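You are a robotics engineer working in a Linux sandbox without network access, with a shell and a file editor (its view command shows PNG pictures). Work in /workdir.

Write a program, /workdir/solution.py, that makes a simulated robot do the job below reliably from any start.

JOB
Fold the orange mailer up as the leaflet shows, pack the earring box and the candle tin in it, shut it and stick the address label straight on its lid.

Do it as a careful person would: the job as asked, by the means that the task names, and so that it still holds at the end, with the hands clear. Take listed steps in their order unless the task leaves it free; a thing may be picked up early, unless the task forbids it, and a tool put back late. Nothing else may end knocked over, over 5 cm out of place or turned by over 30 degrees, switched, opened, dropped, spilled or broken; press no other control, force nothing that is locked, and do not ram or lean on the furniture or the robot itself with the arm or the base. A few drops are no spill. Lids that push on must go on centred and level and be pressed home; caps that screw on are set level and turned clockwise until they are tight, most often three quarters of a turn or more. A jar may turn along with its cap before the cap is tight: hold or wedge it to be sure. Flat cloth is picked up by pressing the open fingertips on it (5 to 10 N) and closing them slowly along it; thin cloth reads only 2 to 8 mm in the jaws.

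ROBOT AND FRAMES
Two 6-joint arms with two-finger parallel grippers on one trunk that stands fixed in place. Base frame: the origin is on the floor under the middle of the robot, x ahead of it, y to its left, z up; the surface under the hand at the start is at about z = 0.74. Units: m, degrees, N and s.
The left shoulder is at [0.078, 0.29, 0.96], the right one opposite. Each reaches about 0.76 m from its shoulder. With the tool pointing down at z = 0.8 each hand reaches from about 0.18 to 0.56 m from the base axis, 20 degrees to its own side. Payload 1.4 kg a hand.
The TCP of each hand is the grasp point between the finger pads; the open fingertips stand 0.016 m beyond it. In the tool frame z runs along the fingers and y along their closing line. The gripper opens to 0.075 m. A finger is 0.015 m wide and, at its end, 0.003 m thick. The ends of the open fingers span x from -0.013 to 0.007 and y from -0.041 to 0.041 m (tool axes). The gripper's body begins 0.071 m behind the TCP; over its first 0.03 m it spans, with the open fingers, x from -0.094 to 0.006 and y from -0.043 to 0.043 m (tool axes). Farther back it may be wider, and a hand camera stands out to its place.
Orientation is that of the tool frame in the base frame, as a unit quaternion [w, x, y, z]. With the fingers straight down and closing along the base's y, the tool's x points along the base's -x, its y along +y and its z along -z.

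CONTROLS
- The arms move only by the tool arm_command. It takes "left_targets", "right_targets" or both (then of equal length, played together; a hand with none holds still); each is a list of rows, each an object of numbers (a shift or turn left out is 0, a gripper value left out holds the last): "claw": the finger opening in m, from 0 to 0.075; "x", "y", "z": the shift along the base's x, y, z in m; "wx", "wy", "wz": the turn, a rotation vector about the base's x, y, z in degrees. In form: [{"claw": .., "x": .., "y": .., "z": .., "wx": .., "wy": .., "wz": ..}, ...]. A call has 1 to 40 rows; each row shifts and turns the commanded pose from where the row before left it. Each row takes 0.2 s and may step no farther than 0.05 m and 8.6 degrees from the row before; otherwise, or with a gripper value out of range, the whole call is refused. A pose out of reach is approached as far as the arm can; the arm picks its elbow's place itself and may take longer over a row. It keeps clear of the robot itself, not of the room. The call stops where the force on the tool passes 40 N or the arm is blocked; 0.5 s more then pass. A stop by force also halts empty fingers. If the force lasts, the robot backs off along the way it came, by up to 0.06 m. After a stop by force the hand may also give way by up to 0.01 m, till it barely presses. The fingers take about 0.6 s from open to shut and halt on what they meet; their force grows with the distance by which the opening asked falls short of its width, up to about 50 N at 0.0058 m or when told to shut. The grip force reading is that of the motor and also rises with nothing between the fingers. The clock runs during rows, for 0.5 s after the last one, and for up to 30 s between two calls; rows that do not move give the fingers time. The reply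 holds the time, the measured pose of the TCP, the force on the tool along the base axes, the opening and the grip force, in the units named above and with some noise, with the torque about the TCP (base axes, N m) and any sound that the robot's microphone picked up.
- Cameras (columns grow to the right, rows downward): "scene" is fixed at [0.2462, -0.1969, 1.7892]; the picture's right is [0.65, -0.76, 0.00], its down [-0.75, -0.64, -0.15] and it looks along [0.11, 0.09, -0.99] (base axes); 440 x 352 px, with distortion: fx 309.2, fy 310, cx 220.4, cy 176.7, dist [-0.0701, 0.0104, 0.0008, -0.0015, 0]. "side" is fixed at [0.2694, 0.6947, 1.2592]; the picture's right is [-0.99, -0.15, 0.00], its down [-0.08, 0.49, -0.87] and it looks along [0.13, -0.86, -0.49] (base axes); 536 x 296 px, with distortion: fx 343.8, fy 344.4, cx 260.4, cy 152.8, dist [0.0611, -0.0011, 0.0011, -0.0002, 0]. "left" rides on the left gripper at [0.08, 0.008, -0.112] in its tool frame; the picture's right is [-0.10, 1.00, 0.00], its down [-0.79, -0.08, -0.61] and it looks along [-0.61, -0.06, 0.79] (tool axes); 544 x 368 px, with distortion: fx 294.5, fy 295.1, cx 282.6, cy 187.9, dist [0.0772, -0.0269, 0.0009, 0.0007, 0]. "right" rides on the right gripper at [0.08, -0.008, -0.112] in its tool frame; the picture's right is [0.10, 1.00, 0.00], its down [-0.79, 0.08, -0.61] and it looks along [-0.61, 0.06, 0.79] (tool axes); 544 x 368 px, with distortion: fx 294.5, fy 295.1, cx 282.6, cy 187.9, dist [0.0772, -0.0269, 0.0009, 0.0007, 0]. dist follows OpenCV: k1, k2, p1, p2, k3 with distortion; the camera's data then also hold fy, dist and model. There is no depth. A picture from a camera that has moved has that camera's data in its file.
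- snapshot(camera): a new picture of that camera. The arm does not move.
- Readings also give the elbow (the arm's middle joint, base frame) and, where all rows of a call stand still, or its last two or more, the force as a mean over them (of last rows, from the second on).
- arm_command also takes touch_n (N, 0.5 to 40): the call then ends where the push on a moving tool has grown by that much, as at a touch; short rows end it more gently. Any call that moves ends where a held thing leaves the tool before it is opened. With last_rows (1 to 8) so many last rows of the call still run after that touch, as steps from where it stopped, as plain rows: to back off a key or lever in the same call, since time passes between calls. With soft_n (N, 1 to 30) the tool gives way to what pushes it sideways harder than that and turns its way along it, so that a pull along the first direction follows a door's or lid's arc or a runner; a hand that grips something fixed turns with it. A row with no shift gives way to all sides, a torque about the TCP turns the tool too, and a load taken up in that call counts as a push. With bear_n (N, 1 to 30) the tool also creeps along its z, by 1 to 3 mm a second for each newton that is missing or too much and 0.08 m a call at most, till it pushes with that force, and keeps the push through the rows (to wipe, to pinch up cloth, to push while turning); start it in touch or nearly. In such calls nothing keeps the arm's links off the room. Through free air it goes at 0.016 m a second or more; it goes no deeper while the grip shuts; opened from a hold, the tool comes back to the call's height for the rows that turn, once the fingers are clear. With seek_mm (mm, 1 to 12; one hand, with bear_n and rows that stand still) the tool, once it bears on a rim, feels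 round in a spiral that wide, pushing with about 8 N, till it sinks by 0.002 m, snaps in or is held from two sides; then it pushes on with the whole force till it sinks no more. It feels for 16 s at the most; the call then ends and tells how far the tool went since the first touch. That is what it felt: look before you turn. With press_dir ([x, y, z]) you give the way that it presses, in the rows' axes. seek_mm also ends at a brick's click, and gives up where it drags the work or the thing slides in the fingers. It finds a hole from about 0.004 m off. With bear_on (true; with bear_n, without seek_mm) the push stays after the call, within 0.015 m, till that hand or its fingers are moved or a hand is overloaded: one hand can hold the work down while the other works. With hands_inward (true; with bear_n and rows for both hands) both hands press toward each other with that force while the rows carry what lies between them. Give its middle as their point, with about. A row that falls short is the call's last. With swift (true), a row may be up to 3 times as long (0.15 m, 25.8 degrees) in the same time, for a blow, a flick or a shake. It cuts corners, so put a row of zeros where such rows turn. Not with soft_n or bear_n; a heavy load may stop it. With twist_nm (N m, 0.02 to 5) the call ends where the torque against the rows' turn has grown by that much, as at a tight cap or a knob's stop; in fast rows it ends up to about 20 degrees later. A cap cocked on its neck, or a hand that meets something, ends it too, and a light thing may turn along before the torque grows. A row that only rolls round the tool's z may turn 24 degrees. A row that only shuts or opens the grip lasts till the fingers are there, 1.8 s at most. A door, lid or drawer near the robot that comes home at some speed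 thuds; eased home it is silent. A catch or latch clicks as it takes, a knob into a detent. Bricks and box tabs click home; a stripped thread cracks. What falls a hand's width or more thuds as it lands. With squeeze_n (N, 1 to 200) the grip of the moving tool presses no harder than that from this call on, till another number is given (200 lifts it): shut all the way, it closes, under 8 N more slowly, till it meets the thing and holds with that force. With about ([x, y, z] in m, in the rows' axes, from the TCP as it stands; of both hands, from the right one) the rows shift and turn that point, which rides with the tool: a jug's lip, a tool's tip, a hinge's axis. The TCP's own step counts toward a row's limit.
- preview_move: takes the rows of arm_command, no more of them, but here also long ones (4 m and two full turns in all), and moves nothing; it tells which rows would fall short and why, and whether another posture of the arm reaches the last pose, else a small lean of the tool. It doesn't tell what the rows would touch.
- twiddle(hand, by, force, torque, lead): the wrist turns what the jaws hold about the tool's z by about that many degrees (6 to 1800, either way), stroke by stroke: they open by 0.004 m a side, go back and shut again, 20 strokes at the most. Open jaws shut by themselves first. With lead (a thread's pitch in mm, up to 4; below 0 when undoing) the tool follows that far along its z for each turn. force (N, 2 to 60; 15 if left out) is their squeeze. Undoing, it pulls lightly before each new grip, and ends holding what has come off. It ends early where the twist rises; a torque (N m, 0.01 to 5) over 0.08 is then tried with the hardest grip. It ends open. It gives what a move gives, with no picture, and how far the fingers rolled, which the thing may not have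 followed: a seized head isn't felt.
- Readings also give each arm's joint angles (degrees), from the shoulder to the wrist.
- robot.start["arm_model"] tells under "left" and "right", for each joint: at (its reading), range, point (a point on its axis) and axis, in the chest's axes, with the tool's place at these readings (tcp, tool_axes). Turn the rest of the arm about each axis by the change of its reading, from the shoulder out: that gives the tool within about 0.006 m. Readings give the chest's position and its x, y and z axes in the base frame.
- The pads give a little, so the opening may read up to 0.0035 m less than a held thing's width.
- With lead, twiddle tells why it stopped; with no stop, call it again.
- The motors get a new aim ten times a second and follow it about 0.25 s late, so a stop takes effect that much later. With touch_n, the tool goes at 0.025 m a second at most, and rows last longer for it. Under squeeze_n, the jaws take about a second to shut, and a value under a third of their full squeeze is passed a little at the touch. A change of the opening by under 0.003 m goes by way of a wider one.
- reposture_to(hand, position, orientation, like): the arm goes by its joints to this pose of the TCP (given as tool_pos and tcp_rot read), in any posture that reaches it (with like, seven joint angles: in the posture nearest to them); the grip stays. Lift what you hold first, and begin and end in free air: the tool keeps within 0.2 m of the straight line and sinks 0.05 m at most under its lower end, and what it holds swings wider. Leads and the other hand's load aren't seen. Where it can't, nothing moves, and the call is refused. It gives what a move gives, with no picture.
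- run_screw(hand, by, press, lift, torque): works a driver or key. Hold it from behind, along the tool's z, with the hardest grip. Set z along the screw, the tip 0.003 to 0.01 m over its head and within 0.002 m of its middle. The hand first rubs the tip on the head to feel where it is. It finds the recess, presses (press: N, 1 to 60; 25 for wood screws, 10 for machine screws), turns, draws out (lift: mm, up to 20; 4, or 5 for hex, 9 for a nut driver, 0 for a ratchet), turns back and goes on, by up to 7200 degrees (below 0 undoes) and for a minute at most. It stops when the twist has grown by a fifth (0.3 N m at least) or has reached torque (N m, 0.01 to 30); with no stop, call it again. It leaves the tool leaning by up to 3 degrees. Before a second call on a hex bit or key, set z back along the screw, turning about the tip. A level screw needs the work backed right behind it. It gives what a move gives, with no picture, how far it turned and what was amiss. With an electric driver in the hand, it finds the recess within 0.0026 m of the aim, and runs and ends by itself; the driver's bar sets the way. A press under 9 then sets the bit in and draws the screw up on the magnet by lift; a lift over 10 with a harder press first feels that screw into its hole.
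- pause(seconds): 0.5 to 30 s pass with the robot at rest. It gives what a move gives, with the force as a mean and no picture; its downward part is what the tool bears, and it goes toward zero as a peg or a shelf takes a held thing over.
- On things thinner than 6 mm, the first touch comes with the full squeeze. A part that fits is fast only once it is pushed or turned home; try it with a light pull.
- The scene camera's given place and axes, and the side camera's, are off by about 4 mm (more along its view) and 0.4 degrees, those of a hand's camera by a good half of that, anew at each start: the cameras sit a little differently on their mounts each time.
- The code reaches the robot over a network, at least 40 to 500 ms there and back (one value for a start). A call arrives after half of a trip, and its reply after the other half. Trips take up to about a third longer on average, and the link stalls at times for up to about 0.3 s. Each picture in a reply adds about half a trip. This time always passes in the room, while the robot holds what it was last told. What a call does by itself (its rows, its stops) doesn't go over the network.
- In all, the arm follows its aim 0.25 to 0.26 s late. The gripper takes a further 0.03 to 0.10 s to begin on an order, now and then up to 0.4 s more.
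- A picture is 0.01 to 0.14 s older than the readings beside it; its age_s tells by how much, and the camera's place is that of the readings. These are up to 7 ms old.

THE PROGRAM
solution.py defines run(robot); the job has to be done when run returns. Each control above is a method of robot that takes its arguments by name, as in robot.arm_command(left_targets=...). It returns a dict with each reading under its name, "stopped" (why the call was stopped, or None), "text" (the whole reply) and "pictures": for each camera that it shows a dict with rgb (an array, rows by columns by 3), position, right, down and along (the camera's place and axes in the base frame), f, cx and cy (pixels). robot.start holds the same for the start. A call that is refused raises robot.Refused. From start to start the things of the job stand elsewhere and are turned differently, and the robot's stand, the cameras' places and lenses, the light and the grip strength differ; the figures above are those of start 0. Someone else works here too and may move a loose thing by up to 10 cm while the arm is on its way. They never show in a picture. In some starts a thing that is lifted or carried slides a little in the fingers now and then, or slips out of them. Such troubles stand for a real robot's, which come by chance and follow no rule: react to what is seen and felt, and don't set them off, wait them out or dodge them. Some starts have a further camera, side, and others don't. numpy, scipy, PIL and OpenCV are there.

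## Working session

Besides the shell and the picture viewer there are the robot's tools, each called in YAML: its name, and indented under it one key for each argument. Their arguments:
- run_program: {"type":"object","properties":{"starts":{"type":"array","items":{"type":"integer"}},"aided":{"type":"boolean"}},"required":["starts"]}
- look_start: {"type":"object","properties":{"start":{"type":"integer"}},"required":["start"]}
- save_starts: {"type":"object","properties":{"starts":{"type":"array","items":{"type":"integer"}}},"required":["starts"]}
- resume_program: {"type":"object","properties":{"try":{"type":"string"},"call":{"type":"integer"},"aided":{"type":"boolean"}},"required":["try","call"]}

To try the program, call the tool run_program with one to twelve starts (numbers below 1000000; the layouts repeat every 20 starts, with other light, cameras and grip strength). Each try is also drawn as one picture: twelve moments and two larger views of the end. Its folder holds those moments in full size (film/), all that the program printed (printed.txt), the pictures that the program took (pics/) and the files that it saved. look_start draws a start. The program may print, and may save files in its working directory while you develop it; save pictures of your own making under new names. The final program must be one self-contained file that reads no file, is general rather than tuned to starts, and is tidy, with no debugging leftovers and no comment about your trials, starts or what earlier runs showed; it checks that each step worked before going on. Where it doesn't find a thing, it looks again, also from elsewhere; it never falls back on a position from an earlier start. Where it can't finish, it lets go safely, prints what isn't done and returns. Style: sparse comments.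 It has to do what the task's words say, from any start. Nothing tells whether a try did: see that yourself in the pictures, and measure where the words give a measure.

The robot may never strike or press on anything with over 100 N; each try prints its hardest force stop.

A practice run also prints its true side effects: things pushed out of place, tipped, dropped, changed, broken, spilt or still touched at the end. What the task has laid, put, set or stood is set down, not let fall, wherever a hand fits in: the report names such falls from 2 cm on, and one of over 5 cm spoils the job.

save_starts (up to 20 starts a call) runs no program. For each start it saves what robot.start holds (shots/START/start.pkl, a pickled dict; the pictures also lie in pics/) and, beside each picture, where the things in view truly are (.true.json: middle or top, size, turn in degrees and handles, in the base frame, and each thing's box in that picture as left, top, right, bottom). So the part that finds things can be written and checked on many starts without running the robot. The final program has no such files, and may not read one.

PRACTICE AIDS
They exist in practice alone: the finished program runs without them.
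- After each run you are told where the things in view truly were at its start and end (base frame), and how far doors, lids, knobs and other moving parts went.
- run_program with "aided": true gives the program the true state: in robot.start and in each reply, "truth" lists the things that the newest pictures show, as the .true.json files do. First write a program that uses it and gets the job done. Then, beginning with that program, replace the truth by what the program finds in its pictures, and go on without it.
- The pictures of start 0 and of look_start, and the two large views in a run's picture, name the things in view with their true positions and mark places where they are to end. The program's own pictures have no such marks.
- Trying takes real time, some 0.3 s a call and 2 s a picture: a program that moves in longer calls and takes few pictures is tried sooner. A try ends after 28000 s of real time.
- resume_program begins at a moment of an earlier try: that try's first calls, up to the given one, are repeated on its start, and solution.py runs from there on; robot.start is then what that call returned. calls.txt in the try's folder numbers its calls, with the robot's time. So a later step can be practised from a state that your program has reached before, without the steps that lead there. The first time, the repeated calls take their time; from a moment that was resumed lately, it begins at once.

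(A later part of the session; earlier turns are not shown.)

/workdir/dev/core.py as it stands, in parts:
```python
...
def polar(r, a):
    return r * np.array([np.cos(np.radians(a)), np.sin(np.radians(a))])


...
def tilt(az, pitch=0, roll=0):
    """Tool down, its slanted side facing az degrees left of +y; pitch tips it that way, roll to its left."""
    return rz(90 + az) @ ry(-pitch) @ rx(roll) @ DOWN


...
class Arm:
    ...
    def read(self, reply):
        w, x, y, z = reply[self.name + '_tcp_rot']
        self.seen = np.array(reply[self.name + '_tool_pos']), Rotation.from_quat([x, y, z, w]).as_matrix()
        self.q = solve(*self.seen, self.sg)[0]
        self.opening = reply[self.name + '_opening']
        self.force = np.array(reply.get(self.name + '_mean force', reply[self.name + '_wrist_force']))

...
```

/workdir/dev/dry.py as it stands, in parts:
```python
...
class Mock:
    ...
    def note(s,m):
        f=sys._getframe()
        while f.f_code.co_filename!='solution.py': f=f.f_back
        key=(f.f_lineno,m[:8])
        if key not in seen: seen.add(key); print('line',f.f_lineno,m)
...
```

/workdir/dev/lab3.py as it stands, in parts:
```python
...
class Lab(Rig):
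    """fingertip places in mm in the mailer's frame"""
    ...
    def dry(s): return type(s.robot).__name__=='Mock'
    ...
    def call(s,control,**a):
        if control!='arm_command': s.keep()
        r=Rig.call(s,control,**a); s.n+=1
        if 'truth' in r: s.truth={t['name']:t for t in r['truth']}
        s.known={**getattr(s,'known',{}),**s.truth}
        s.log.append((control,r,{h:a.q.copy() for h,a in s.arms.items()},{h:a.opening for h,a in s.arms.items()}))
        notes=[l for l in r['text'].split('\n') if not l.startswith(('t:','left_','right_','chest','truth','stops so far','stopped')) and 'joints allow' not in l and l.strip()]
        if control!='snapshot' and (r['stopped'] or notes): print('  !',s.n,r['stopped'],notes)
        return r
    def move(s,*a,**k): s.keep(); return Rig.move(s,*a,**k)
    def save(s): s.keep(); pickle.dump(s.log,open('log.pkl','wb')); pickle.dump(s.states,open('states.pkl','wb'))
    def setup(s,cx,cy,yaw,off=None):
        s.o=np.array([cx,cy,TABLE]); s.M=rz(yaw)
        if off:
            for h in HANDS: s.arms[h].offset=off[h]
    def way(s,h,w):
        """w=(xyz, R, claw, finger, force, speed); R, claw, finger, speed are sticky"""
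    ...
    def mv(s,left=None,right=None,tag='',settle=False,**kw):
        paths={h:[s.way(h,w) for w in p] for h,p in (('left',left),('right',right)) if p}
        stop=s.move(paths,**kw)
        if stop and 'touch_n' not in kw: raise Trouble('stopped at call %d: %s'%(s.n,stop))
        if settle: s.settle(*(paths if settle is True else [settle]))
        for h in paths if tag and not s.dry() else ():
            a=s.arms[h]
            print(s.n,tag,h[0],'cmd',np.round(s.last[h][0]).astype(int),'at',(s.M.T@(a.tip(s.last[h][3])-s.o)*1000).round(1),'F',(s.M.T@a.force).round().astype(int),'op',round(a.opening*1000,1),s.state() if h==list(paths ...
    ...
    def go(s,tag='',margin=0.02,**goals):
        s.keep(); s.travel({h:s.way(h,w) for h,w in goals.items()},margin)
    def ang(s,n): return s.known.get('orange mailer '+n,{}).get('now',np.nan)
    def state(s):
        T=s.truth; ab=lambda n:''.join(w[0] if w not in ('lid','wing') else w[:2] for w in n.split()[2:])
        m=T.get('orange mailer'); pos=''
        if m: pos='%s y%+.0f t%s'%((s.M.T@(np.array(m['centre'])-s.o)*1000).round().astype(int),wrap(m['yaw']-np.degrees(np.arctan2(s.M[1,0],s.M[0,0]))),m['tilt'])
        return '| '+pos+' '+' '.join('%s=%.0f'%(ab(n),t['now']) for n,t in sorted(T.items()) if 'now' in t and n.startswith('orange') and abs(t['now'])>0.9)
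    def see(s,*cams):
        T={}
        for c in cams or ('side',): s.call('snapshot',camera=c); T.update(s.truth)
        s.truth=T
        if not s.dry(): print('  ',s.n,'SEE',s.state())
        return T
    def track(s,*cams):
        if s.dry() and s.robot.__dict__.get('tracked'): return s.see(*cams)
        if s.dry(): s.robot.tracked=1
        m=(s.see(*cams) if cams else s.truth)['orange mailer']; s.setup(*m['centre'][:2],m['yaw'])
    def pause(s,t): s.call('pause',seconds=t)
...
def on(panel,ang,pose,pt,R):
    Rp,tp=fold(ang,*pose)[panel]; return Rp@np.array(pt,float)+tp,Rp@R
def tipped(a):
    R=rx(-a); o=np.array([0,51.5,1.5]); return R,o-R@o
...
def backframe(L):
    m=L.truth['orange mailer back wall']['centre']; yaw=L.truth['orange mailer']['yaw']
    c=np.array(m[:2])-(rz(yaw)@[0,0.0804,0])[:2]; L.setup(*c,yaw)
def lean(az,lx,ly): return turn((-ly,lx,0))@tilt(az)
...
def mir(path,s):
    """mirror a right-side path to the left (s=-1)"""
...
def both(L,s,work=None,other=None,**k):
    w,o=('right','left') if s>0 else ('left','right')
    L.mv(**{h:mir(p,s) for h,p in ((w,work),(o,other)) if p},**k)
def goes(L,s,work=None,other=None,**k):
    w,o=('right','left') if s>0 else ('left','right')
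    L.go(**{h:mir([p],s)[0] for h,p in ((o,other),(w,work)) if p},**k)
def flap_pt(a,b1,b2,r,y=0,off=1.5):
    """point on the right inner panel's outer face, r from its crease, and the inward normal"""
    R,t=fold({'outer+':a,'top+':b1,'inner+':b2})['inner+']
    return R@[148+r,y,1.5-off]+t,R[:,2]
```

```bash
cd /workdir; cat > dev/stages.py <<'E'
from lab3 import *
H=tilt(-90,28,0); HOLD=(-50,-51.5,17)
def pinch_front(L,s,**k):
    """the other hand takes the front wall"""
    f=L.ang('front wall'); y=-51.5-36/np.tan(np.radians(f))
    goes(L,s,other=((-80,y,85),H,46,0),**k)
    both(L,s,other=[((-72,y,70),N,N,N,N,100),((-50,y+2,30),),((-50,y+4,16),N,N,N,N,60)],settle=True)
    both(L,s,other=[((-50,-52.5,16),N,0)],hold=3,tag='pinch')
def slide(L,s,cx,cy,yaw):
    c0=L.o[:2].copy(); y0=np.degrees(np.arctan2(L.M[1,0],L.M[0,0])); P=[]; h='left' if s>0 else 'right'
    for t in (0.25,0.5,0.75,1):
        L.setup(*(c0+t*(np.array([cx,cy])-c0)),y0+t*(yaw-y0)); P.append(L.way(h,mir([((-50,-52.5,17.5),H,0,0,N,100)],s)[0]))
    L.move({h:P})
def press(L,s,F=14): both(L,s,other=[(HOLD,H,0,0,(0,0,-F),60)])
def ears(L,s):
    def back(e,F):
        x,y=polar(35,-e)+polar(7,90-e); k=(-15,45,90,125,155)
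        R=lean(np.interp(e,k,(0,-20,-40,-55,-60)),np.interp(e,k,(42,42,35,30,25)),np.interp(e,k,(0,-15,-20,-25,-30)))
        return ((80+x,51.5+y,12),R,2,0,(*polar(F,-90-e),0),80)
    def front(e,F):
        x,y=polar(35,e)+polar(7,e-90)
        return ((80+x,-51.5+y,12),lean(-60,30,np.interp(e,(0,90,155),(-15,-5,0))),2,0,(*polar(F,90+e),0),80)
    goes(L,s,work=((150,80,30),lean(0,42,0),2,0))
    both(L,s,work=[((135,74,14),N,N,N,N,100),back(-15,0)],settle='right' if s>0 else 'left')
    for es in ((10,45),(70,90),(110,125),(140,155)): both(L,s,work=[back(e,3.2) for e in es],tag=es[-1])
    L.pause(3)
    both(L,s,work=[back(120,0),back(80,0),back(55,0),((140,0,35),N,N,N,N,150),((155,-75,35),lean(-60,30,-15)),((125,-75,14),),front(-15,0)],tag='rest')
    for es in ((10,45),(70,90),(110,125),(140,155)): both(L,s,work=[front(e,3.2) for e in es],tag=es[-1])
    L.pause(3)
    both(L,s,work=[front(120,0),front(80,0),front(55,0),((145,-15,35),N,N,N,N,150)],tag='rest')
def lid_up(L,s):
    R=tilt(0,0,40)
    both(L,s,work=[((160,20,60),R,2,0,N,150),((160,95,95),),((110,92,95),N,N,N,N,100),((110,56,100),N,N,N,(0,-1,0),60)],tag='lid')
    both(L,s,work=[((110,80,100),N,N,N,N,100),((165,80,95),N,N,N,N,150)],tag='off')
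def roll(L,s,y=-5):
    U=tilt(0,0,24); B=tilt(0,30,15)
    goes(L,s,work=((216,-30,30),U,2,1))
    both(L,s,other=[(HOLD,H,0,0,N,100),((-50,-51.5,44),N,0,N,N,60)],work=[((216,-30,12),N,2,1,N,60),((216,-30,3),U)],tag='raised')
    both(L,s,work=[((204,-30,2),N,N,N,(-3,0,0),50)],tag='under')
    def chord(f,Ln,Fa,Ft,R=U,v=50):
        x,z=polar(Ln,f); fx,fz=polar(-Fa,f)+polar(Ft,f+90)
        return ((83.2+x,-30,z-12),R,2,1,(fx,0,fz),v)
    both(L,s,other=[(HOLD,N,0,N,N,60),(N,N,0,N,(0,0,-14),60)],work=[chord(10,120,4,1),chord(14,119,4.5,1.5)],tag='down')
    def push(a,b,F,claw,r=40,R=B,y=y):
        p,n=flap_pt(a,b/2,b/2,r,y,3); return (p,R,claw,1,n*F,60)
    both(L,s,work=[chord(25,118,4,2),chord(38,117,3,2.4)],tag='38')
    both(L,s,work=[push(50,20,2.5,2,R=tilt(0,15,22),y=-20),push(70,20,2.5,20)],tag='70')
    both(L,s,work=[push(80,22,3,40),push(90,26,3.5,56)],tag='90')
    both(L,s,work=[push(90,65,4,56)],tag='90,65')
    both(L,s,work=[push(90,95,4,56)],tag='90,95')
    both(L,s,work=[push(90,115,3,56,42)],tag='90,115')
    both(L,s,work=[((43,y,30),tilt(0,30,10),50,1,(0,0,-3),50)],tag='down')
    for c,z in ((38,24),(26,22),(16,22),(7,22)):
        both(L,s,work=[((81-c/2,y,z),tilt(0,30,c/6),c,0,(-1,0,-c/12),50)],hold=1,tag='sq%d'%c)
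E
cat > solution.py <<'E'
import sys; sys.path.insert(0,'/workdir/dev')
from stages import *
def run(robot):
    L=Lab(robot,'029',39); s=1
    try:
        X=20; T=lambda r: tilt(-90,0,r); C=T(40); G=T(90)
        def arc(an,F,v,r=135):
            y,z=polar(r,an); return ((X,51.5-y,z+2),C,2,0,(0,*polar(F,90-an)),v)
        L.pause(30); print(L.state())
        L.mv(right=[arc(k,0,200) for k in np.linspace(140,55,6)],tag='rest'); L.see('side','right')
        backframe(L); a0=L.ang('back wall'); f0=L.ang('front wall')
        if L.dry(): a0=85
        def g(a,f,d=14,o=0,F=(0,0),v=100,X=32):
            p,R=on('front',{'front':f},tipped(a),(X,-51.5-d,1.5),G)
            return (p,R,o,0,(0,*F),v)
        L.mv(left=[((0,245,3),N,N,N,N,100),((0,260,60),N,N,N,N,150),((-20,300,160),T(0))],right=[((32,-30,180),T(20),40,0,N,150),g(a0,f0,80,40,v=150),g(a0,f0,14,40,v=80)],settle='right',tag='over')
        L.mv(right=[g(a0,f0)],hold=3,tag='pinch')
        for a,b in ((70,72),(55,62),(35,68),(15,88),(0,106)):
            F=polar(3.6*(a<60),-90-a)+polar(4*(20<a<60),-a)+[0,-3*(a==0)]
            L.mv(right=[g(a,b-a,F=F,v=70)],tag=(a,b-a))
        L.pause(4)
        L.mv(right=[g(0,70,F=(0,-1))],tag='back'); L.mv(right=[g(0,70,o=50)],hold=3); L.mv(right=[g(0,70,100,o=50)],tag='up')
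        L.track('side','right')
        if L.dry(): L.assume={'back':80,'front':64}; L.known['orange mailer front wall']['now']=64; L.setup(0.385,-0.017,-24)
        L.go(right=((90,-300,150),tilt(-20,15),2,0))
        pinch_front(L,s); slide(L,s,0.385,0.028,-90); press(L,s); L.track('side','left','right')
        ears(L,s); lid_up(L,s); L.track('side','right'); roll(L,s)
        L.see('side','right'); L.pause(2)
        both(L,s,work=[((80,-5,22),N,30)],hold=2,tag='open')
        both(L,s,work=[((80,-25,85),N,N,N,N,100)],tag='up'); L.see('side','right')
    finally: L.save()
E
cd dev; python - <<'E'
s=open('lab3.py').read()
s=s.replace("s.known={**getattr(s,'known',{}),**s.truth}","s.known={**s.truth,**getattr(s,'known',{})} if s.dry() else {**getattr(s,'known',{}),**s.truth}")
s=s.replace("        if s.dry() and s.robot.__dict__.get('tracked'): return s.see(*cams)\n        if s.dry(): s.robot.tracked=1\n","        if s.dry(): return s.see(*cams)\n")
open('lab3.py','w').write(s)
s=open('dry.py').read()
s=s.replace("        key=(f.f_lineno,m[:8])","        g=sys._getframe()\n        while g and 'stages' not in g.f_code.co_filename: g=g.f_back\n        if g: m='(%s %d) '%(g.f_code.co_name,g.f_lineno)+m\n        key=(f.f_lineno,m[:m.rfind(' ')][:30])")
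open('dry.py','w').write(s)
E
python dry.py
```

```text
| [ 0 98 40] y+0 t152 bw=138 fw=4 li=14 rbe=-3
  REACH right [ 32.  41. 184.] [ 35.  65.  14. 100.  89.  59.] -12.4
line 16 LIMIT right [ 36.  64.  14. 100.  91.  61.]
line 16 LIMIT right [36. 61. 22. 94. 91. 61.]
line 16 LIMIT right [36. 57. 32. 88. 91. 61.]
line 26 (pinch_front 6) TRUNK? left
line 26 (pinch_front 7) TRUNK? left
line 27 (roll 38) PRINTER right -3
line 27 (roll 39) PRINTER right -0
dry ok: 137 s robot, 1 s cpu
```

```bash
cd /workdir; python - <<'E'
s=open('solution.py').read()
s=s.replace("G=T(90)","G=rz(-18)@T(90)").replace("((32,-30,180),T(20),40,0,N,150),g(a0,f0,80,40,v=150)","((32,-40,150),tilt(-90,15,20),40,0,N,150),g(a0,f0,68,40,v=150)")
s=s.replace("pinch_front(L,s); slide(L,s,0.385,0.028,-90); press(L,s)","H0=tilt(-90,10,0); pinch_front(L,s,H0); slide(L,s,0.385,0.034,-90,H0)\n        both(L,s,other=[((-50,-54,17),N,24)],hold=3); both(L,s,other=[((-50,-54,16),H)]); both(L,s,other=[((-50,-52.5,16),N,0)],hold=3); press(L,s)")
open('solution.py','w').write(s)
s=open('dev/stages.py').read()
s=s.replace("def pinch_front(L,s,**k)","def pinch_front(L,s,H=H,**k)").replace("def slide(L,s,cx,cy,yaw)","def slide(L,s,cx,cy,yaw,H=H)").replace("((-80,y,85),H,46,0)","((-50-85*H[0,2]*0.7,y,85),H,46,0)").replace("((-72,y,70),N,N,N,N,100),","")
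s=s.replace("((-50,y+2,30),)","((-50,y+2,30),N,N,N,N,100)")
open('dev/stages.py','w').write(s)
E
cd dev; python dry.py
```

```text
| [ 0 98 40] y+0 t152 bw=138 fw=4 li=14 rbe=-3
line 28 (roll 38) PRINTER right 2
dry ok: 144 s robot, 1 s cpu
```

resume_program:
  try: "029_start17"
  call: 39
  aided: true

```text
start 17: the program ran to its end; ended at 239 s after 77 calls; force stops 0; side effects: order box front is still touched; picture: runs/040_start17/film.png
truly, at the start (base frame, m): orange mailer middle [0.376, -0.01, 0.741], turned -97.0 degrees; earring box middle [0.351, 0.301, 0.748], turned -130.0 degrees; orange mailer inside top [0.38, -0.011, 0.743], turned -97.0 degrees; candle tin middle [0.451, 0.268, 0.748], turned -139.0 degrees; address label middle [0.388, -0.325, 0.815], turned -88.0 degrees; orange mailer right front ear middle [0.285, -0.102, 0.741], turned to -0.0 degrees (shut 90.0, open 0.0); orange mailer front wall middle [0.296, 0.0, 0.741], turned to 0.0 degrees (shut 90.0, open 0.0); orange mailer right outer wall middle [0.362, -0.122, 0.741], turned to -0.0 degrees (shut 90.0, open 0.0); orange mailer right wall top middle [0.358, -0.154, 0.741], turned to -0.0 degrees (shut 90.0, open 0.0); orange mailer right inner wall middle [0.354, -0.185, 0.741], turned to -0.0 degrees (shut 90.0, open 0.0); orange mailer left inner wall middle [0.398, 0.165, 0.741], turned to -0.0 degrees (shut 90.0, open 0.0); orange mailer left wall top middle [0.394, 0.134, 0.741], turned to -0.0 degrees (shut 90.0, open 0.0); orange mailer left front ear middle [0.31, 0.101, 0.741], turned to -0.0 degrees (shut 90.0, open 0.0); orange mailer left outer wall middle [0.39, 0.102, 0.741], turned to -0.0 degrees (shut 90.0, open 0.0); orange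 mailer right back ear middle [0.442, -0.121, 0.741], turned to 0.0 degrees (shut 90.0, open 0.0); orange mailer back wall middle [0.456, -0.02, 0.741], turned to -0.0 degrees (shut 90.0, open 0.0)
truly, at the end (base frame, m): orange mailer middle [0.392, 0.042, 0.742], turned -88.0 degrees; earring box middle [0.351, 0.301, 0.748], turned -130.0 degrees; orange mailer inside top [0.396, 0.042, 0.743], turned -88.0 degrees; candle tin middle [0.451, 0.268, 0.748], turned -139.0 degrees; address label middle [0.388, -0.325, 0.815], turned -88.0 degrees; orange mailer left front ear middle [0.337, 0.143, 0.769], turned to 0.1 degrees (shut 90.0, open 0.0); orange mailer right inner wall middle [0.395, -0.052, 0.805], turned to 70.3 degrees (shut 90.0, open 0.0); orange mailer front wall middle [0.34, 0.04, 0.77], turned to 89.6 degrees (shut 90.0, open 0.0); orange mailer right wall top middle [0.395, -0.078, 0.79], turned to 33.8 degrees (shut 90.0, open 0.0); orange mailer right front ear middle [0.365, -0.038, 0.769], turned to 91.0 degrees (shut 90.0, open 0.0); orange mailer left outer wall middle [0.388, 0.154, 0.742], turned to 0.2 degrees (shut 90.0, open 0.0); orange mailer right outer wall middle [0.395, -0.059, 0.764], turned to 51.5 degrees (shut 90.0, open 0.0); orange mailer right back ear middle [0.436, -0.038, 0.776], turned to 85.6 degrees (shut 90.0, open 0.0); orange mailer left wall top middle [0.387, 0.187, 0.742], turned to 0.0 degrees (shut 90.0, open 0.0); orange mailer left back ear middle [0.451, 0.146, 0.767], turned to 0.0 degrees (shut 90.0, open 0.0); orange mailer back wall middle [0.455, 0.044, 0.768], turned to 66.5 degrees (shut 90.0, open 0.0)
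truly, parts that move: orange mailer right front ear turns from 90 (shut) to 0 (open) degrees: -0 at the start, -0.1 to 163 on the way, 91 at the end; orange mailer front wall turns from 90 (shut) to 0 (open) degrees: 0 at the start, 0 to 104.4 on the way, 89.6 at the end; orange mailer right outer wall turns from 90 (shut) to 0 (open) degrees: -0 at the start, -0.4 to 90.6 on the way, 51.5 at the end; orange mailer right wall top turns from 90 (shut) to 0 (open) degrees: -0 at the start, -0 to 66.7 on the way, 33.8 at the end; orange mailer right inner wall turns from 90 (shut) to 0 (open) degrees: -0 at the start, -0 to 123.9 on the way, 70.3 at the end; orange mailer left inner wall turns from 90 (shut) to 0 (open) degrees: -0 at the start, -0 to -0 on the way, 0 at the end; orange mailer left wall top turns from 90 (shut) to 0 (open) degrees: -0 at the start, -0 to -0 on the way, 0 at the end; orange mailer left front ear turns from 90 (shut) to 0 (open) degrees: -0 at the start, -0 to 0.1 on the way, 0.1 at the end
214.3 -29.7   4.3] F [0 1 0] op 2.4 | [ 0  2 16] y+0 t16 bw=67 fw=72 rfe=94
96 under r cmd [204 -30   2] at [201.1 -28.9   3.9] F [ 3 -2  1] op 2.5 | [-4  2 16] y+0 t15 bw=67 fw=74 rfe=94 row=2
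97 down l cmd [-50 -52  17] at [-55.1 -53.7  16.2] F [-1 -2 16] op 2.3 
97 down r cmd [199 -30  17] at [195.1 -28.8  19.6] F [ 4  1 -1] op 2.2 | [-6  1  2] y+1 t0 bw=67 fw=90 rfe=94 riw=7 row=8 rwt=8
98 38 r cmd [175 -30  60] at [171.  -28.2  63.4] F [ 3  1 -1] op 2.2 | [-6  1  1] y+1 t0 bw=67 fw=90 rfe=94 riw=12 row=27 rwt=13
99 70 r cmd [107  -5 103] at [ 99.6  -7.1 106.5] F [-1  3 -1] op 20.6 | [-6  1  2] y+1 t0 fw=90 rbe=89 rfe=94 riw=6 row=74 rwt=7
100 90 r cmd [ 67  -5 103] at [ 58.7  -8.2 105.5] F [ 3 -2  2] op 56.4 | [-6  1  1] y+1 t0 fw=90 rbe=90 rfe=94 riw=12 row=91 rwt=14
101 90,65 r cmd [45 -5 85] at [42.3 -8.2 83.3] F [ 3 -2  2] op 56.5 | [-6  1  1] y+1 t0 fw=90 rbe=93 rfe=94 riw=14 row=90 rwt=48
102 90,95 r cmd [38 -5 64] at [37.3 -8.8 62.2] F [1 2 4] op 56.4 | [-6  1  1] y+1 t0 bw=67 fw=90 rbe=96 rfe=94 riw=29 row=90 rwt=65
103 90,115 r cmd [38 -5 48] at [36.8 -6.3 48.5] F [0 0 4] op 56.4 | [-6  1  1] y+1 t0 bw=67 fw=90 rbe=95 rfe=94 riw=49 row=89 rwt=67
104 down r cmd [43 -5 30] at [37.7 -7.2 30.7] F [1 0 3] op 50.3 | [-6  1  1] y+1 t0 bw=67 fw=90 rbe=88 rfe=94 riw=74 row=88 rwt=63
105 sq38 r cmd [62 -5 24] at [59.2 -6.1 24. ] F [-1  1  2] op 38.3 | [-6  1  1] y+1 t0 bw=67 fw=90 rbe=88 rfe=94 riw=85 row=88 rwt=59
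  ! 106 stopped in row 3 (right hand): the held thing left the tool; the commanded pose is now the measured one []
  ! 107 stopped in row 1 (right hand): the held thing left the tool; the commanded pose is now the measured one []
107 sq26 r cmd [68 -5 22] at [65.4 -3.9 23.2] F [ 2 -1  0] op 25.1 | [-6  2  2] y+1 t0 bw=67 fw=90 rbe=89 rfe=92 riw=106 row=89 rwt=52
108 sq16 r cmd [73 -5 22] at [67.8 -3.4 22.9] F [1 1 0] op 18.3 | [-6  2  1] y+1 t0 bw=67 fw=90 rbe=89 rfe=91 riw=115 row=90 rwt=51
109 sq7 r cmd [78 -5 22] at [71.7 -3.6 22.5] F [0 1 0] op 9.9 | [-6  2  2] y+1 t0 bw=67 fw=90 rbe=90 rfe=90 riw=124 row=90 rwt=52
   111 SEE | [-6  2  2] y+1 t0 bw=67 fw=90 rbe=90 rfe=90 riw=124 row=90 rwt=53
113 open r cmd [80 -5 22] at [67.  -0.9 26.9] F [-4  2 -1] op 29.8 | [-6  2  1] y+1 t0 bw=66 fw=90 rbe=89 rfe=91 riw=112 row=89 rwt=40
114 up r cmd [ 80 -25  85] at [ 79.9 -25.6  85.4] F [ 1  0 -1] op 29.7 | [-6  2  2] y+1 t0 bw=66 fw=90 rbe=86 rfe=91 riw=70 row=52 rwt=34
   116 SEE | [-6  2  2] y+1 t0 bw=66 fw=90 rbe=86 rfe=91 riw=70 row=52 rwt=34
```

```bash
cd /workdir; cat runs/040_start17/printed.txt | cut -c1-175 | head -42
```

```text
| [ 0 99 40] y+0 t154 bw=139 fw=4 li=14 rbe=-6
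41 rest r cmd [ 20 -26 113] at [ 22.1 -25.3 111.8] F [ 3  2 -1] op 2.9 | [ 0 44 53] y+0 t82 bw=82 fw=2
   43 SEE | [ 0 44 53] y+0 t82 bw=82 fw=2
47 over l cmd [-20 300 160] at [-18.6 302.3 156.5] F [2 1 0] op 2.1 
47 over r cmd [ 32  35 117] at [ 31.   35.5 120. ] F [ 0 -1  0] op 40.0 | [ 0 43 53] y+0 t82 bw=82 fw=2
48 pinch r cmd [ 32  35 117] at [ 30.6  35.7 120.2] F [1 2 0] op 2.2 | [ 0 45 53] y+0 t82 bw=82 fw=1
49 (70, 2) r cmd [ 32  12 112] at [ 31.7  12.8 115. ] F [3 4 0] op 2.2 | [-1 35 51] y+1 t71 bw=71
50 (55, 7) r cmd [ 32 -14  98] at [ 31.  -20.8  97.4] F [1 0 5] op 2.2 | [ 0 20 43] y+1 t53 bw=71 fw=9
51 (35, 33) r cmd [ 32 -38  74] at [ 31.2 -35.3  74.6] F [-1  0  3] op 2.2 | [ 0 16 32] y+0 t36 bw=71 fw=30
52 (15, 73) r cmd [ 32 -48  42] at [ 30.  -47.3  41.7] F [ 0 -3  2] op 2.2 | [ 1  5 14] y+1 t14 bw=71 fw=72 row=1
53 (0, 106) r cmd [ 32 -48  15] at [ 28.6 -45.6  15.6] F [-2 -3  4] op 2.2 | [1 4 2] y+0 t0 bw=71 fw=104
55 back r cmd [ 32 -56  15] at [ 31.6 -56.4  15.5] F [0 2 0] op 2.2 | [1 3 2] y+1 t0 bw=71 fw=69
57 up r cmd [ 32 -86  95] at [ 31.1 -86.1  98. ] F [ 0  0 -2] op 50.0 | [1 3 1] y+1 t0 bw=71 fw=59
   59 SEE | [1 3 1] y+1 t0 bw=71 fw=59
66 pinch l cmd [-50 -52  16] at [-50.5 -54.3  16.6] F [ 3 -3  0] op 2.0 | [ 0 -3  2] y+0 t0 bw=72 fw=89
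   74 SEE | [-1  4  1] y+0 t0 bw=73 fw=89
78 45 r cmd [110  32  12] at [105.9  26.5  12.7] F [ 1  4 -2] op 2.3 | [ 0 -1  2] y+0 t0 fw=89 rbe=56
79 90 r cmd [87 16 12] at [80.3 14.8 17.4] F [ 2  0 -1] op 2.3 | [ 0 -1  1] y+0 t0 bw=80 fw=89 rbe=100
80 125 r cmd [66 19 12] at [60.  26.8 20.8] F [2 2 0] op 2.3 | [0 0 1] y+0 t0 bw=72 fw=89 rbe=133
81 155 r cmd [51 30 12] at [50.4 39.9 20.3] F [ 3 -2  2] op 2.3 | [0 0 1] y+0 t0 bw=65 fw=89 rbe=156
83 rest r cmd [112 -67  12] at [111.4 -67.2  13.4] F [ 1 -1  1] op 2.7 | [0 0 1] y+0 t0 bw=66 fw=89 rbe=89
84 45 r cmd [110 -32  12] at [105.  -33.   16.4] F [ 2 -4  0] op 2.2 | [-1  1  1] y+1 t0 bw=66 fw=89 rbe=89 rfe=52
85 90 r cmd [ 87 -16  12] at [ 81.7 -15.   17. ] F [ 2 -3  1] op 2.4 | [-1  1  1] y+1 t0 bw=66 fw=89 rbe=89 rfe=98
86 125 r cmd [ 66 -19  12] at [ 61.5 -23.4  15.1] F [ 2 -1  1] op 2.4 | [-1  1  1] y+1 t0 bw=66 fw=89 rbe=89 rfe=134
87 155 r cmd [ 51 -30  12] at [ 51.1 -37.   13.6] F [3 1 0] op 2.4 | [-1  1  1] y+0 t0 bw=66 fw=89 rbe=89 rfe=163
89 rest r cmd [145 -15  35] at [145.  -15.6  35.8] F [-1 -1 -1] op 2.4 | [-1  1  1] y+0 t0 bw=66 fw=89 rbe=89 rfe=94
90 lid r cmd [110  56 100] at [110.9  54.2  97.8] F [1 4 0] op 2.4 | [-1  1  1] y+1 t0 bw=67 fw=89 rbe=89 rfe=94
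91 off r cmd [165  80  95] at [164.2  81.9 101.4] F [-1 -2  0] op 2.4 | [-1  1  1] y+1 t0 bw=67 fw=89 rbe=89 rfe=94
   93 SEE | [-1  1  1] y+1 t0 bw=67 fw=89 rbe=89 rfe=94
95 raised l cmd [-50 -52  44] at [-48.8 -49.   45.7] F [ 0  0 -1] op 2.3 
95 raised r cmd [216 -30   3] at [214.3 -29.7   4.3] F [0 1 0] op 2.4 | [ 0  2 16] y+0 t16 bw=67 fw=72 rfe=94
96 under r cmd [204 -30   2] at [201.1 -28.9   3.9] F [ 3 -2  1] op 2.5 | [-4  2 16] y+0 t15 bw=67 fw=74 rfe=94 row=2
97 down l cmd [-50 -52  17] at [-55.1 -53.7  16.2] F [-1 -2 16] op 2.3 
97 down r cmd [199 -30  17] at [195.1 -28.8  19.6] F [ 4  1 -1] op 2.2 | [-6  1  2] y+1 t0 bw=67 fw=90 rfe=94 riw=7 row=8 rwt=8
98 38 r cmd [175 -30  60] at [171.  -28.2  63.4] F [ 3  1 -1] op 2.2 | [-6  1  1] y+1 t0 bw=67 fw=90 rfe=94 riw=12 row=27 rwt=13
99 70 r cmd [107  -5 103] at [ 99.6  -7.1 106.5] F [-1  3 -1] op 20.6 | [-6  1  2] y+1 t0 fw=90 rbe=89 rfe=94 riw=6 row=74 rwt=7
100 90 r cmd [ 67  -5 103] at [ 58.7  -8.2 105.5] F [ 3 -2  2] op 56.4 | [-6  1  1] y+1 t0 fw=90 rbe=90 rfe=94 riw=12 row=91 rwt=14
101 90,65 r cmd [45 -5 85] at [42.3 -8.2 83.3] F [ 3 -2  2] op 56.5 | [-6  1  1] y+1 t0 fw=90 rbe=93 rfe=94 riw=14 row=90 rwt=48
102 90,95 r cmd [38 -5 64] at [37.3 -8.8 62.2] F [1 2 4] op 56.4 | [-6  1  1] y+1 t0 bw=67 fw=90 rbe=96 rfe=94 riw=29 row=90 rwt=65
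103 90,115 r cmd [38 -5 48] at [36.8 -6.3 48.5] F [0 0 4] op 56.4 | [-6  1  1] y+1 t0 bw=67 fw=90 rbe=95 rfe=94 riw=49 row=89 rwt=67
104 down r cmd [43 -5 30] at [37.7 -7.2 30.7] F [1 0 3] op 50.3 | [-6  1  1] y+1 t0 bw=67 fw=90 rbe=88 rfe=94 riw=74 row=88 rwt=63
105 sq38 r cmd [62 -5 24] at [59.2 -6.1 24. ] F [-1  1  2] op 38.3 | [-6  1  1] y+1 t0 bw=67 fw=90 rbe=88 rfe=94 riw=85 row=88 rwt=59
```

```bash
cd /workdir
python - <<'E'
s=open('dev/stages.py').read()
a=s.index("def lid_up"); b=s.index("def roll")
s=s[:a]+'''def lid_up(L,s):
    R=tilt(0,0,40)
    both(L,s,work=[((160,20,60),R,2,0,N,150),((160,120,90),),((108,118,90),N,N,N,N,100),((108,75,100),),((108,56,100),N,N,N,(0,-1,0),60)],tag='lid')
    L.pause(2)
    both(L,s,work=[((108,80,100),N,N,N,N,60),((165,80,95),N,N,N,N,150)],tag='off')
'''+s[b:]
open('dev/stages.py','w').write(s)
E
cat > solution.py <<'E'
import sys; sys.path.insert(0,'/workdir/dev')
from stages import *
def run(robot):
    L=Lab(robot,'040',89); s=1
    try:
        lid_up(L,s); L.track('side','right'); roll(L,s)
        L.see('side','right'); L.pause(2)
        both(L,s,work=[((80,-5,22),N,30)],hold=2,tag='open')
        both(L,s,work=[((80,-25,85),N,N,N,N,100)],tag='up'); L.see('side','right')
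    finally: L.save()
E
cd dev; python dry.py
```

```text
line 6 (roll 39) PRINTER right 5
dry ok: 36 s robot, 0 s cpu
```

resume_program:
  try: "040_start17"
  call: 89
  aided: true

```text
start 17: the program ran to its end; ended at 240 s after 27 calls; force stops 0; side effects: order box front is still touched; picture: runs/041_start17/film.png
truly, at the start (base frame, m): orange mailer middle [0.376, -0.01, 0.741], turned -97.0 degrees; earring box middle [0.351, 0.301, 0.748], turned -130.0 degrees; orange mailer inside top [0.38, -0.011, 0.743], turned -97.0 degrees; candle tin middle [0.451, 0.268, 0.748], turned -139.0 degrees; address label middle [0.388, -0.325, 0.815], turned -88.0 degrees; orange mailer right front ear middle [0.285, -0.102, 0.741], turned to -0.0 degrees (shut 90.0, open 0.0); orange mailer front wall middle [0.296, 0.0, 0.741], turned to 0.0 degrees (shut 90.0, open 0.0); orange mailer right outer wall middle [0.362, -0.122, 0.741], turned to -0.0 degrees (shut 90.0, open 0.0); orange mailer right wall top middle [0.358, -0.154, 0.741], turned to -0.0 degrees (shut 90.0, open 0.0); orange mailer right inner wall middle [0.354, -0.185, 0.741], turned to -0.0 degrees (shut 90.0, open 0.0); orange mailer left inner wall middle [0.398, 0.165, 0.741], turned to -0.0 degrees (shut 90.0, open 0.0); orange mailer left wall top middle [0.394, 0.134, 0.741], turned to -0.0 degrees (shut 90.0, open 0.0); orange mailer left front ear middle [0.31, 0.101, 0.741], turned to -0.0 degrees (shut 90.0, open 0.0); orange mailer left outer wall middle [0.39, 0.102, 0.741], turned to -0.0 degrees (shut 90.0, open 0.0); orange mailer right back ear middle [0.442, -0.121, 0.741], turned to 0.0 degrees (shut 90.0, open 0.0); orange mailer back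 wall middle [0.456, -0.02, 0.741], turned to -0.0 degrees (shut 90.0, open 0.0)
truly, at the end (base frame, m): orange mailer middle [0.391, 0.041, 0.742], turned -90.0 degrees; earring box middle [0.351, 0.301, 0.748], turned -130.0 degrees; orange mailer inside top [0.395, 0.041, 0.743], turned -90.0 degrees; candle tin middle [0.451, 0.268, 0.748], turned -139.0 degrees; address label middle [0.388, -0.325, 0.815], turned -88.0 degrees; orange mailer left front ear middle [0.339, 0.143, 0.769], turned to 0.1 degrees (shut 90.0, open 0.0); orange mailer right inner wall middle [0.391, -0.053, 0.806], turned to 67.2 degrees (shut 90.0, open 0.0); orange mailer front wall middle [0.339, 0.041, 0.77], turned to 89.6 degrees (shut 90.0, open 0.0); orange mailer right wall top middle [0.391, -0.079, 0.79], turned to 35.9 degrees (shut 90.0, open 0.0); orange mailer right front ear middle [0.362, -0.039, 0.769], turned to 89.9 degrees (shut 90.0, open 0.0); orange mailer left outer wall middle [0.391, 0.153, 0.742], turned to 0.2 degrees (shut 90.0, open 0.0); orange mailer right outer wall middle [0.391, -0.061, 0.764], turned to 51.3 degrees (shut 90.0, open 0.0); orange mailer right back ear middle [0.426, -0.04, 0.773], turned to 87.2 degrees (shut 90.0, open 0.0); orange mailer left wall top middle [0.391, 0.186, 0.742], turned to 0.0 degrees (shut 90.0, open 0.0); orange mailer right lid wing middle [0.463, -0.052, 0.848], turned to 1.4 degrees (shut 90.0, open 0.0); orange mailer left back ear middle [0.447, 0.144, 0.769], turned to 0.0 degrees (shut 90.0, open 0.0)
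truly, parts that move: orange mailer right front ear turns from 90 (shut) to 0 (open) degrees: -0 at the start, -0 to 163 on the way, 89.9 at the end; orange mailer front wall turns from 90 (shut) to 0 (open) degrees: 0 at the start, 0 to 104.4 on the way, 89.6 at the end; orange mailer right outer wall turns from 90 (shut) to 0 (open) degrees: -0 at the start, -0.4 to 90.5 on the way, 51.3 at the end; orange mailer right wall top turns from 90 (shut) to 0 (open) degrees: -0 at the start, -0 to 69.4 on the way, 35.9 at the end; orange mailer right inner wall turns from 90 (shut) to 0 (open) degrees: -0 at the start, -0 to 120.1 on the way, 67.2 at the end; orange mailer left inner wall turns from 90 (shut) to 0 (open) degrees: -0 at the start, -0 to -0 on the way, 0 at the end; orange mailer left wall top turns from 90 (shut) to 0 (open) degrees: -0 at the start, -0 to -0 on the way, 0 at the end; orange mailer left front ear turns from 90 (shut) to 0 (open) degrees: -0 at the start, -0 to 0.1 on the way, 0.1 at the end
96 raised l cmd [-50 -52  44] at [-48.4 -49.7  45. ] F [ 1  1 -1] op 2.0 
96 raised r cmd [216 -30   3] at [214.3 -30.1   3.8] F [ 0 -1  1] op 2.2 | [ 0  2 16] y+0 t15 bw=78 fw=74 rfe=94
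97 under r cmd [204 -30   2] at [202.3 -28.7   3.5] F [ 2 -2  1] op 2.3 | [-3  0 15] y+0 t14 bw=77 fw=75 rfe=94 row=1
98 down l cmd [-50 -52  17] at [-55.6 -53.4  16.5] F [-1  0 18] op 2.0 
98 down r cmd [199 -30  17] at [194.8 -26.6  18.9] F [ 2  1 -2] op 2.1 | [-6  1  2] y+0 t0 bw=77 fw=90 rfe=94 riw=6 row=9 rwt=7
99 38 r cmd [175 -30  60] at [170.8 -26.1  62.8] F [ 2 -1 -2] op 2.1 | [-6  1  2] y+0 t0 bw=77 fw=90 rbe=89 rfe=94 riw=12 row=27 rwt=13
100 70 r cmd [107  -5 103] at [ 99.7  -6.6 106.4] F [ 0  2 -1] op 20.4 | [-7  1  2] y+0 t0 fw=90 rbe=89 rfe=94 riw=6 rliwi=1 row=74 rwt=7
101 90 r cmd [ 67  -5 103] at [ 59.2  -8.  105.3] F [ 4 -2  1] op 55.6 | [-7  1  1] y+0 t0 fw=90 rbe=91 rfe=94 riw=12 rliwi=1 row=90 rwt=14
102 90,65 r cmd [45 -5 85] at [44.  -7.3 83.1] F [ 3 -2  3] op 55.3 | [-7  1  1] y+0 t0 fw=90 rbe=91 rfe=94 riw=18 rliwi=1 row=90 rwt=43
103 90,95 r cmd [38 -5 64] at [38.3 -7.8 61. ] F [1 0 4] op 55.5 | [-7  1  1] y+0 t0 bw=77 fw=90 rbe=95 rfe=94 riw=30 rliwi=1 row=90 rwt=65
104 90,115 r cmd [38 -5 48] at [38.6 -5.5 47.4] F [-1  0  3] op 55.5 | [-6  1  1] y+0 t0 bw=77 fw=90 rbe=91 rfe=94 riw=49 rliwi=1 row=87 rwt=69
105 down r cmd [43 -5 30] at [38.8 -6.7 29.3] F [-1  0  2] op 49.5 | [-6  1  1] y+0 t0 bw=77 fw=90 rbe=89 rfe=94 riw=71 rliwi=1 row=88 rwt=68
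106 sq38 r cmd [62 -5 24] at [58.8 -5.7 23.7] F [ 2 -1  2] op 38.2 | [-6  1  1] y+0 t0 bw=77 fw=90 rbe=89 rfe=94 riw=78 rliwi=1 row=88 rwt=67
107 sq26 r cmd [68 -5 22] at [64.6 -5.4 22.3] F [ 2 -1  1] op 25.7 | [-6  1  1] y+0 t0 bw=77 fw=90 rbe=89 rfe=93 riw=94 rliwi=1 row=89 rwt=64
108 sq16 r cmd [73 -5 22] at [68.9 -5.1 22. ] F [ 2 -1  2] op 16.7 | [-6  1  2] y+0 t0 bw=78 fw=90 rbe=89 rfe=89 riw=107 rliwi=1 row=89 rwt=62
109 sq7 r cmd [78 -5 22] at [72.4 -5.4 21.8] F [ 1 -1  0] op 8.8 | [-6  1  2] y+0 t0 bw=78 fw=90 rbe=90 rfe=90 riw=118 rliwi=1 row=90 rwt=62
   111 SEE | [-6  1  2] y+0 t0 bw=78 fw=90 rbe=90 rfe=90 riw=119 rliwi=1 row=90 rwt=61
113 open r cmd [80 -5 22] at [71.2 -2.9 24.4] F [-3  1 -1] op 30.4 | [-6  1  2] y+0 t0 bw=79 fw=90 rbe=89 rfe=90 riw=107 rliwi=1 row=89 rwt=52
114 up r cmd [ 80 -25  85] at [ 78.8 -26.   85.2] F [ 0  0 -1] op 30.0 | [-6  1  2] y+0 t0 fw=90 rbe=87 rfe=90 riw=67 rliwi=1 row=51 rwt=36
   116 SEE | [-6  1  2] y+0 t0 fw=90 rbe=87 rfe=90 riw=67 rliwi=1 row=51 rwt=36
```

```bash
cd /workdir; cat runs/041_start17/printed.txt | cut -c1-175 | head -8
```

```text
90 lid r cmd [108  56 100] at [106.9  54.6  99.4] F [ 0  4 -1] op 2.2 | [0 1 2] y+0 t0 bw=92 fw=89 rbe=89 rfe=94 rliwi=2
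92 off r cmd [165  80  95] at [163.9  82.4  99. ] F [0 1 0] op 2.2 | [0 1 2] y+0 t0 bw=81 fw=89 rbe=89 rfe=94 rliwi=2
   94 SEE | [0 1 1] y+0 t0 bw=81 fw=89 rbe=89 rfe=94 rliwi=2
96 raised l cmd [-50 -52  44] at [-48.4 -49.7  45. ] F [ 1  1 -1] op 2.0 
96 raised r cmd [216 -30   3] at [214.3 -30.1   3.8] F [ 0 -1  1] op 2.2 | [ 0  2 16] y+0 t15 bw=78 fw=74 rfe=94
97 under r cmd [204 -30   2] at [202.3 -28.7   3.5] F [ 2 -2  1] op 2.3 | [-3  0 15] y+0 t14 bw=77 fw=75 rfe=94 row=1
98 down l cmd [-50 -52  17] at [-55.6 -53.4  16.5] F [-1  0 18] op 2.0 
98 down r cmd [199 -30  17] at [194.8 -26.6  18.9] F [ 2  1 -2] op 2.1 | [-6  1  2] y+0 t0 bw=77 fw=90 rfe=94 riw=6 row=9 rwt=7
```

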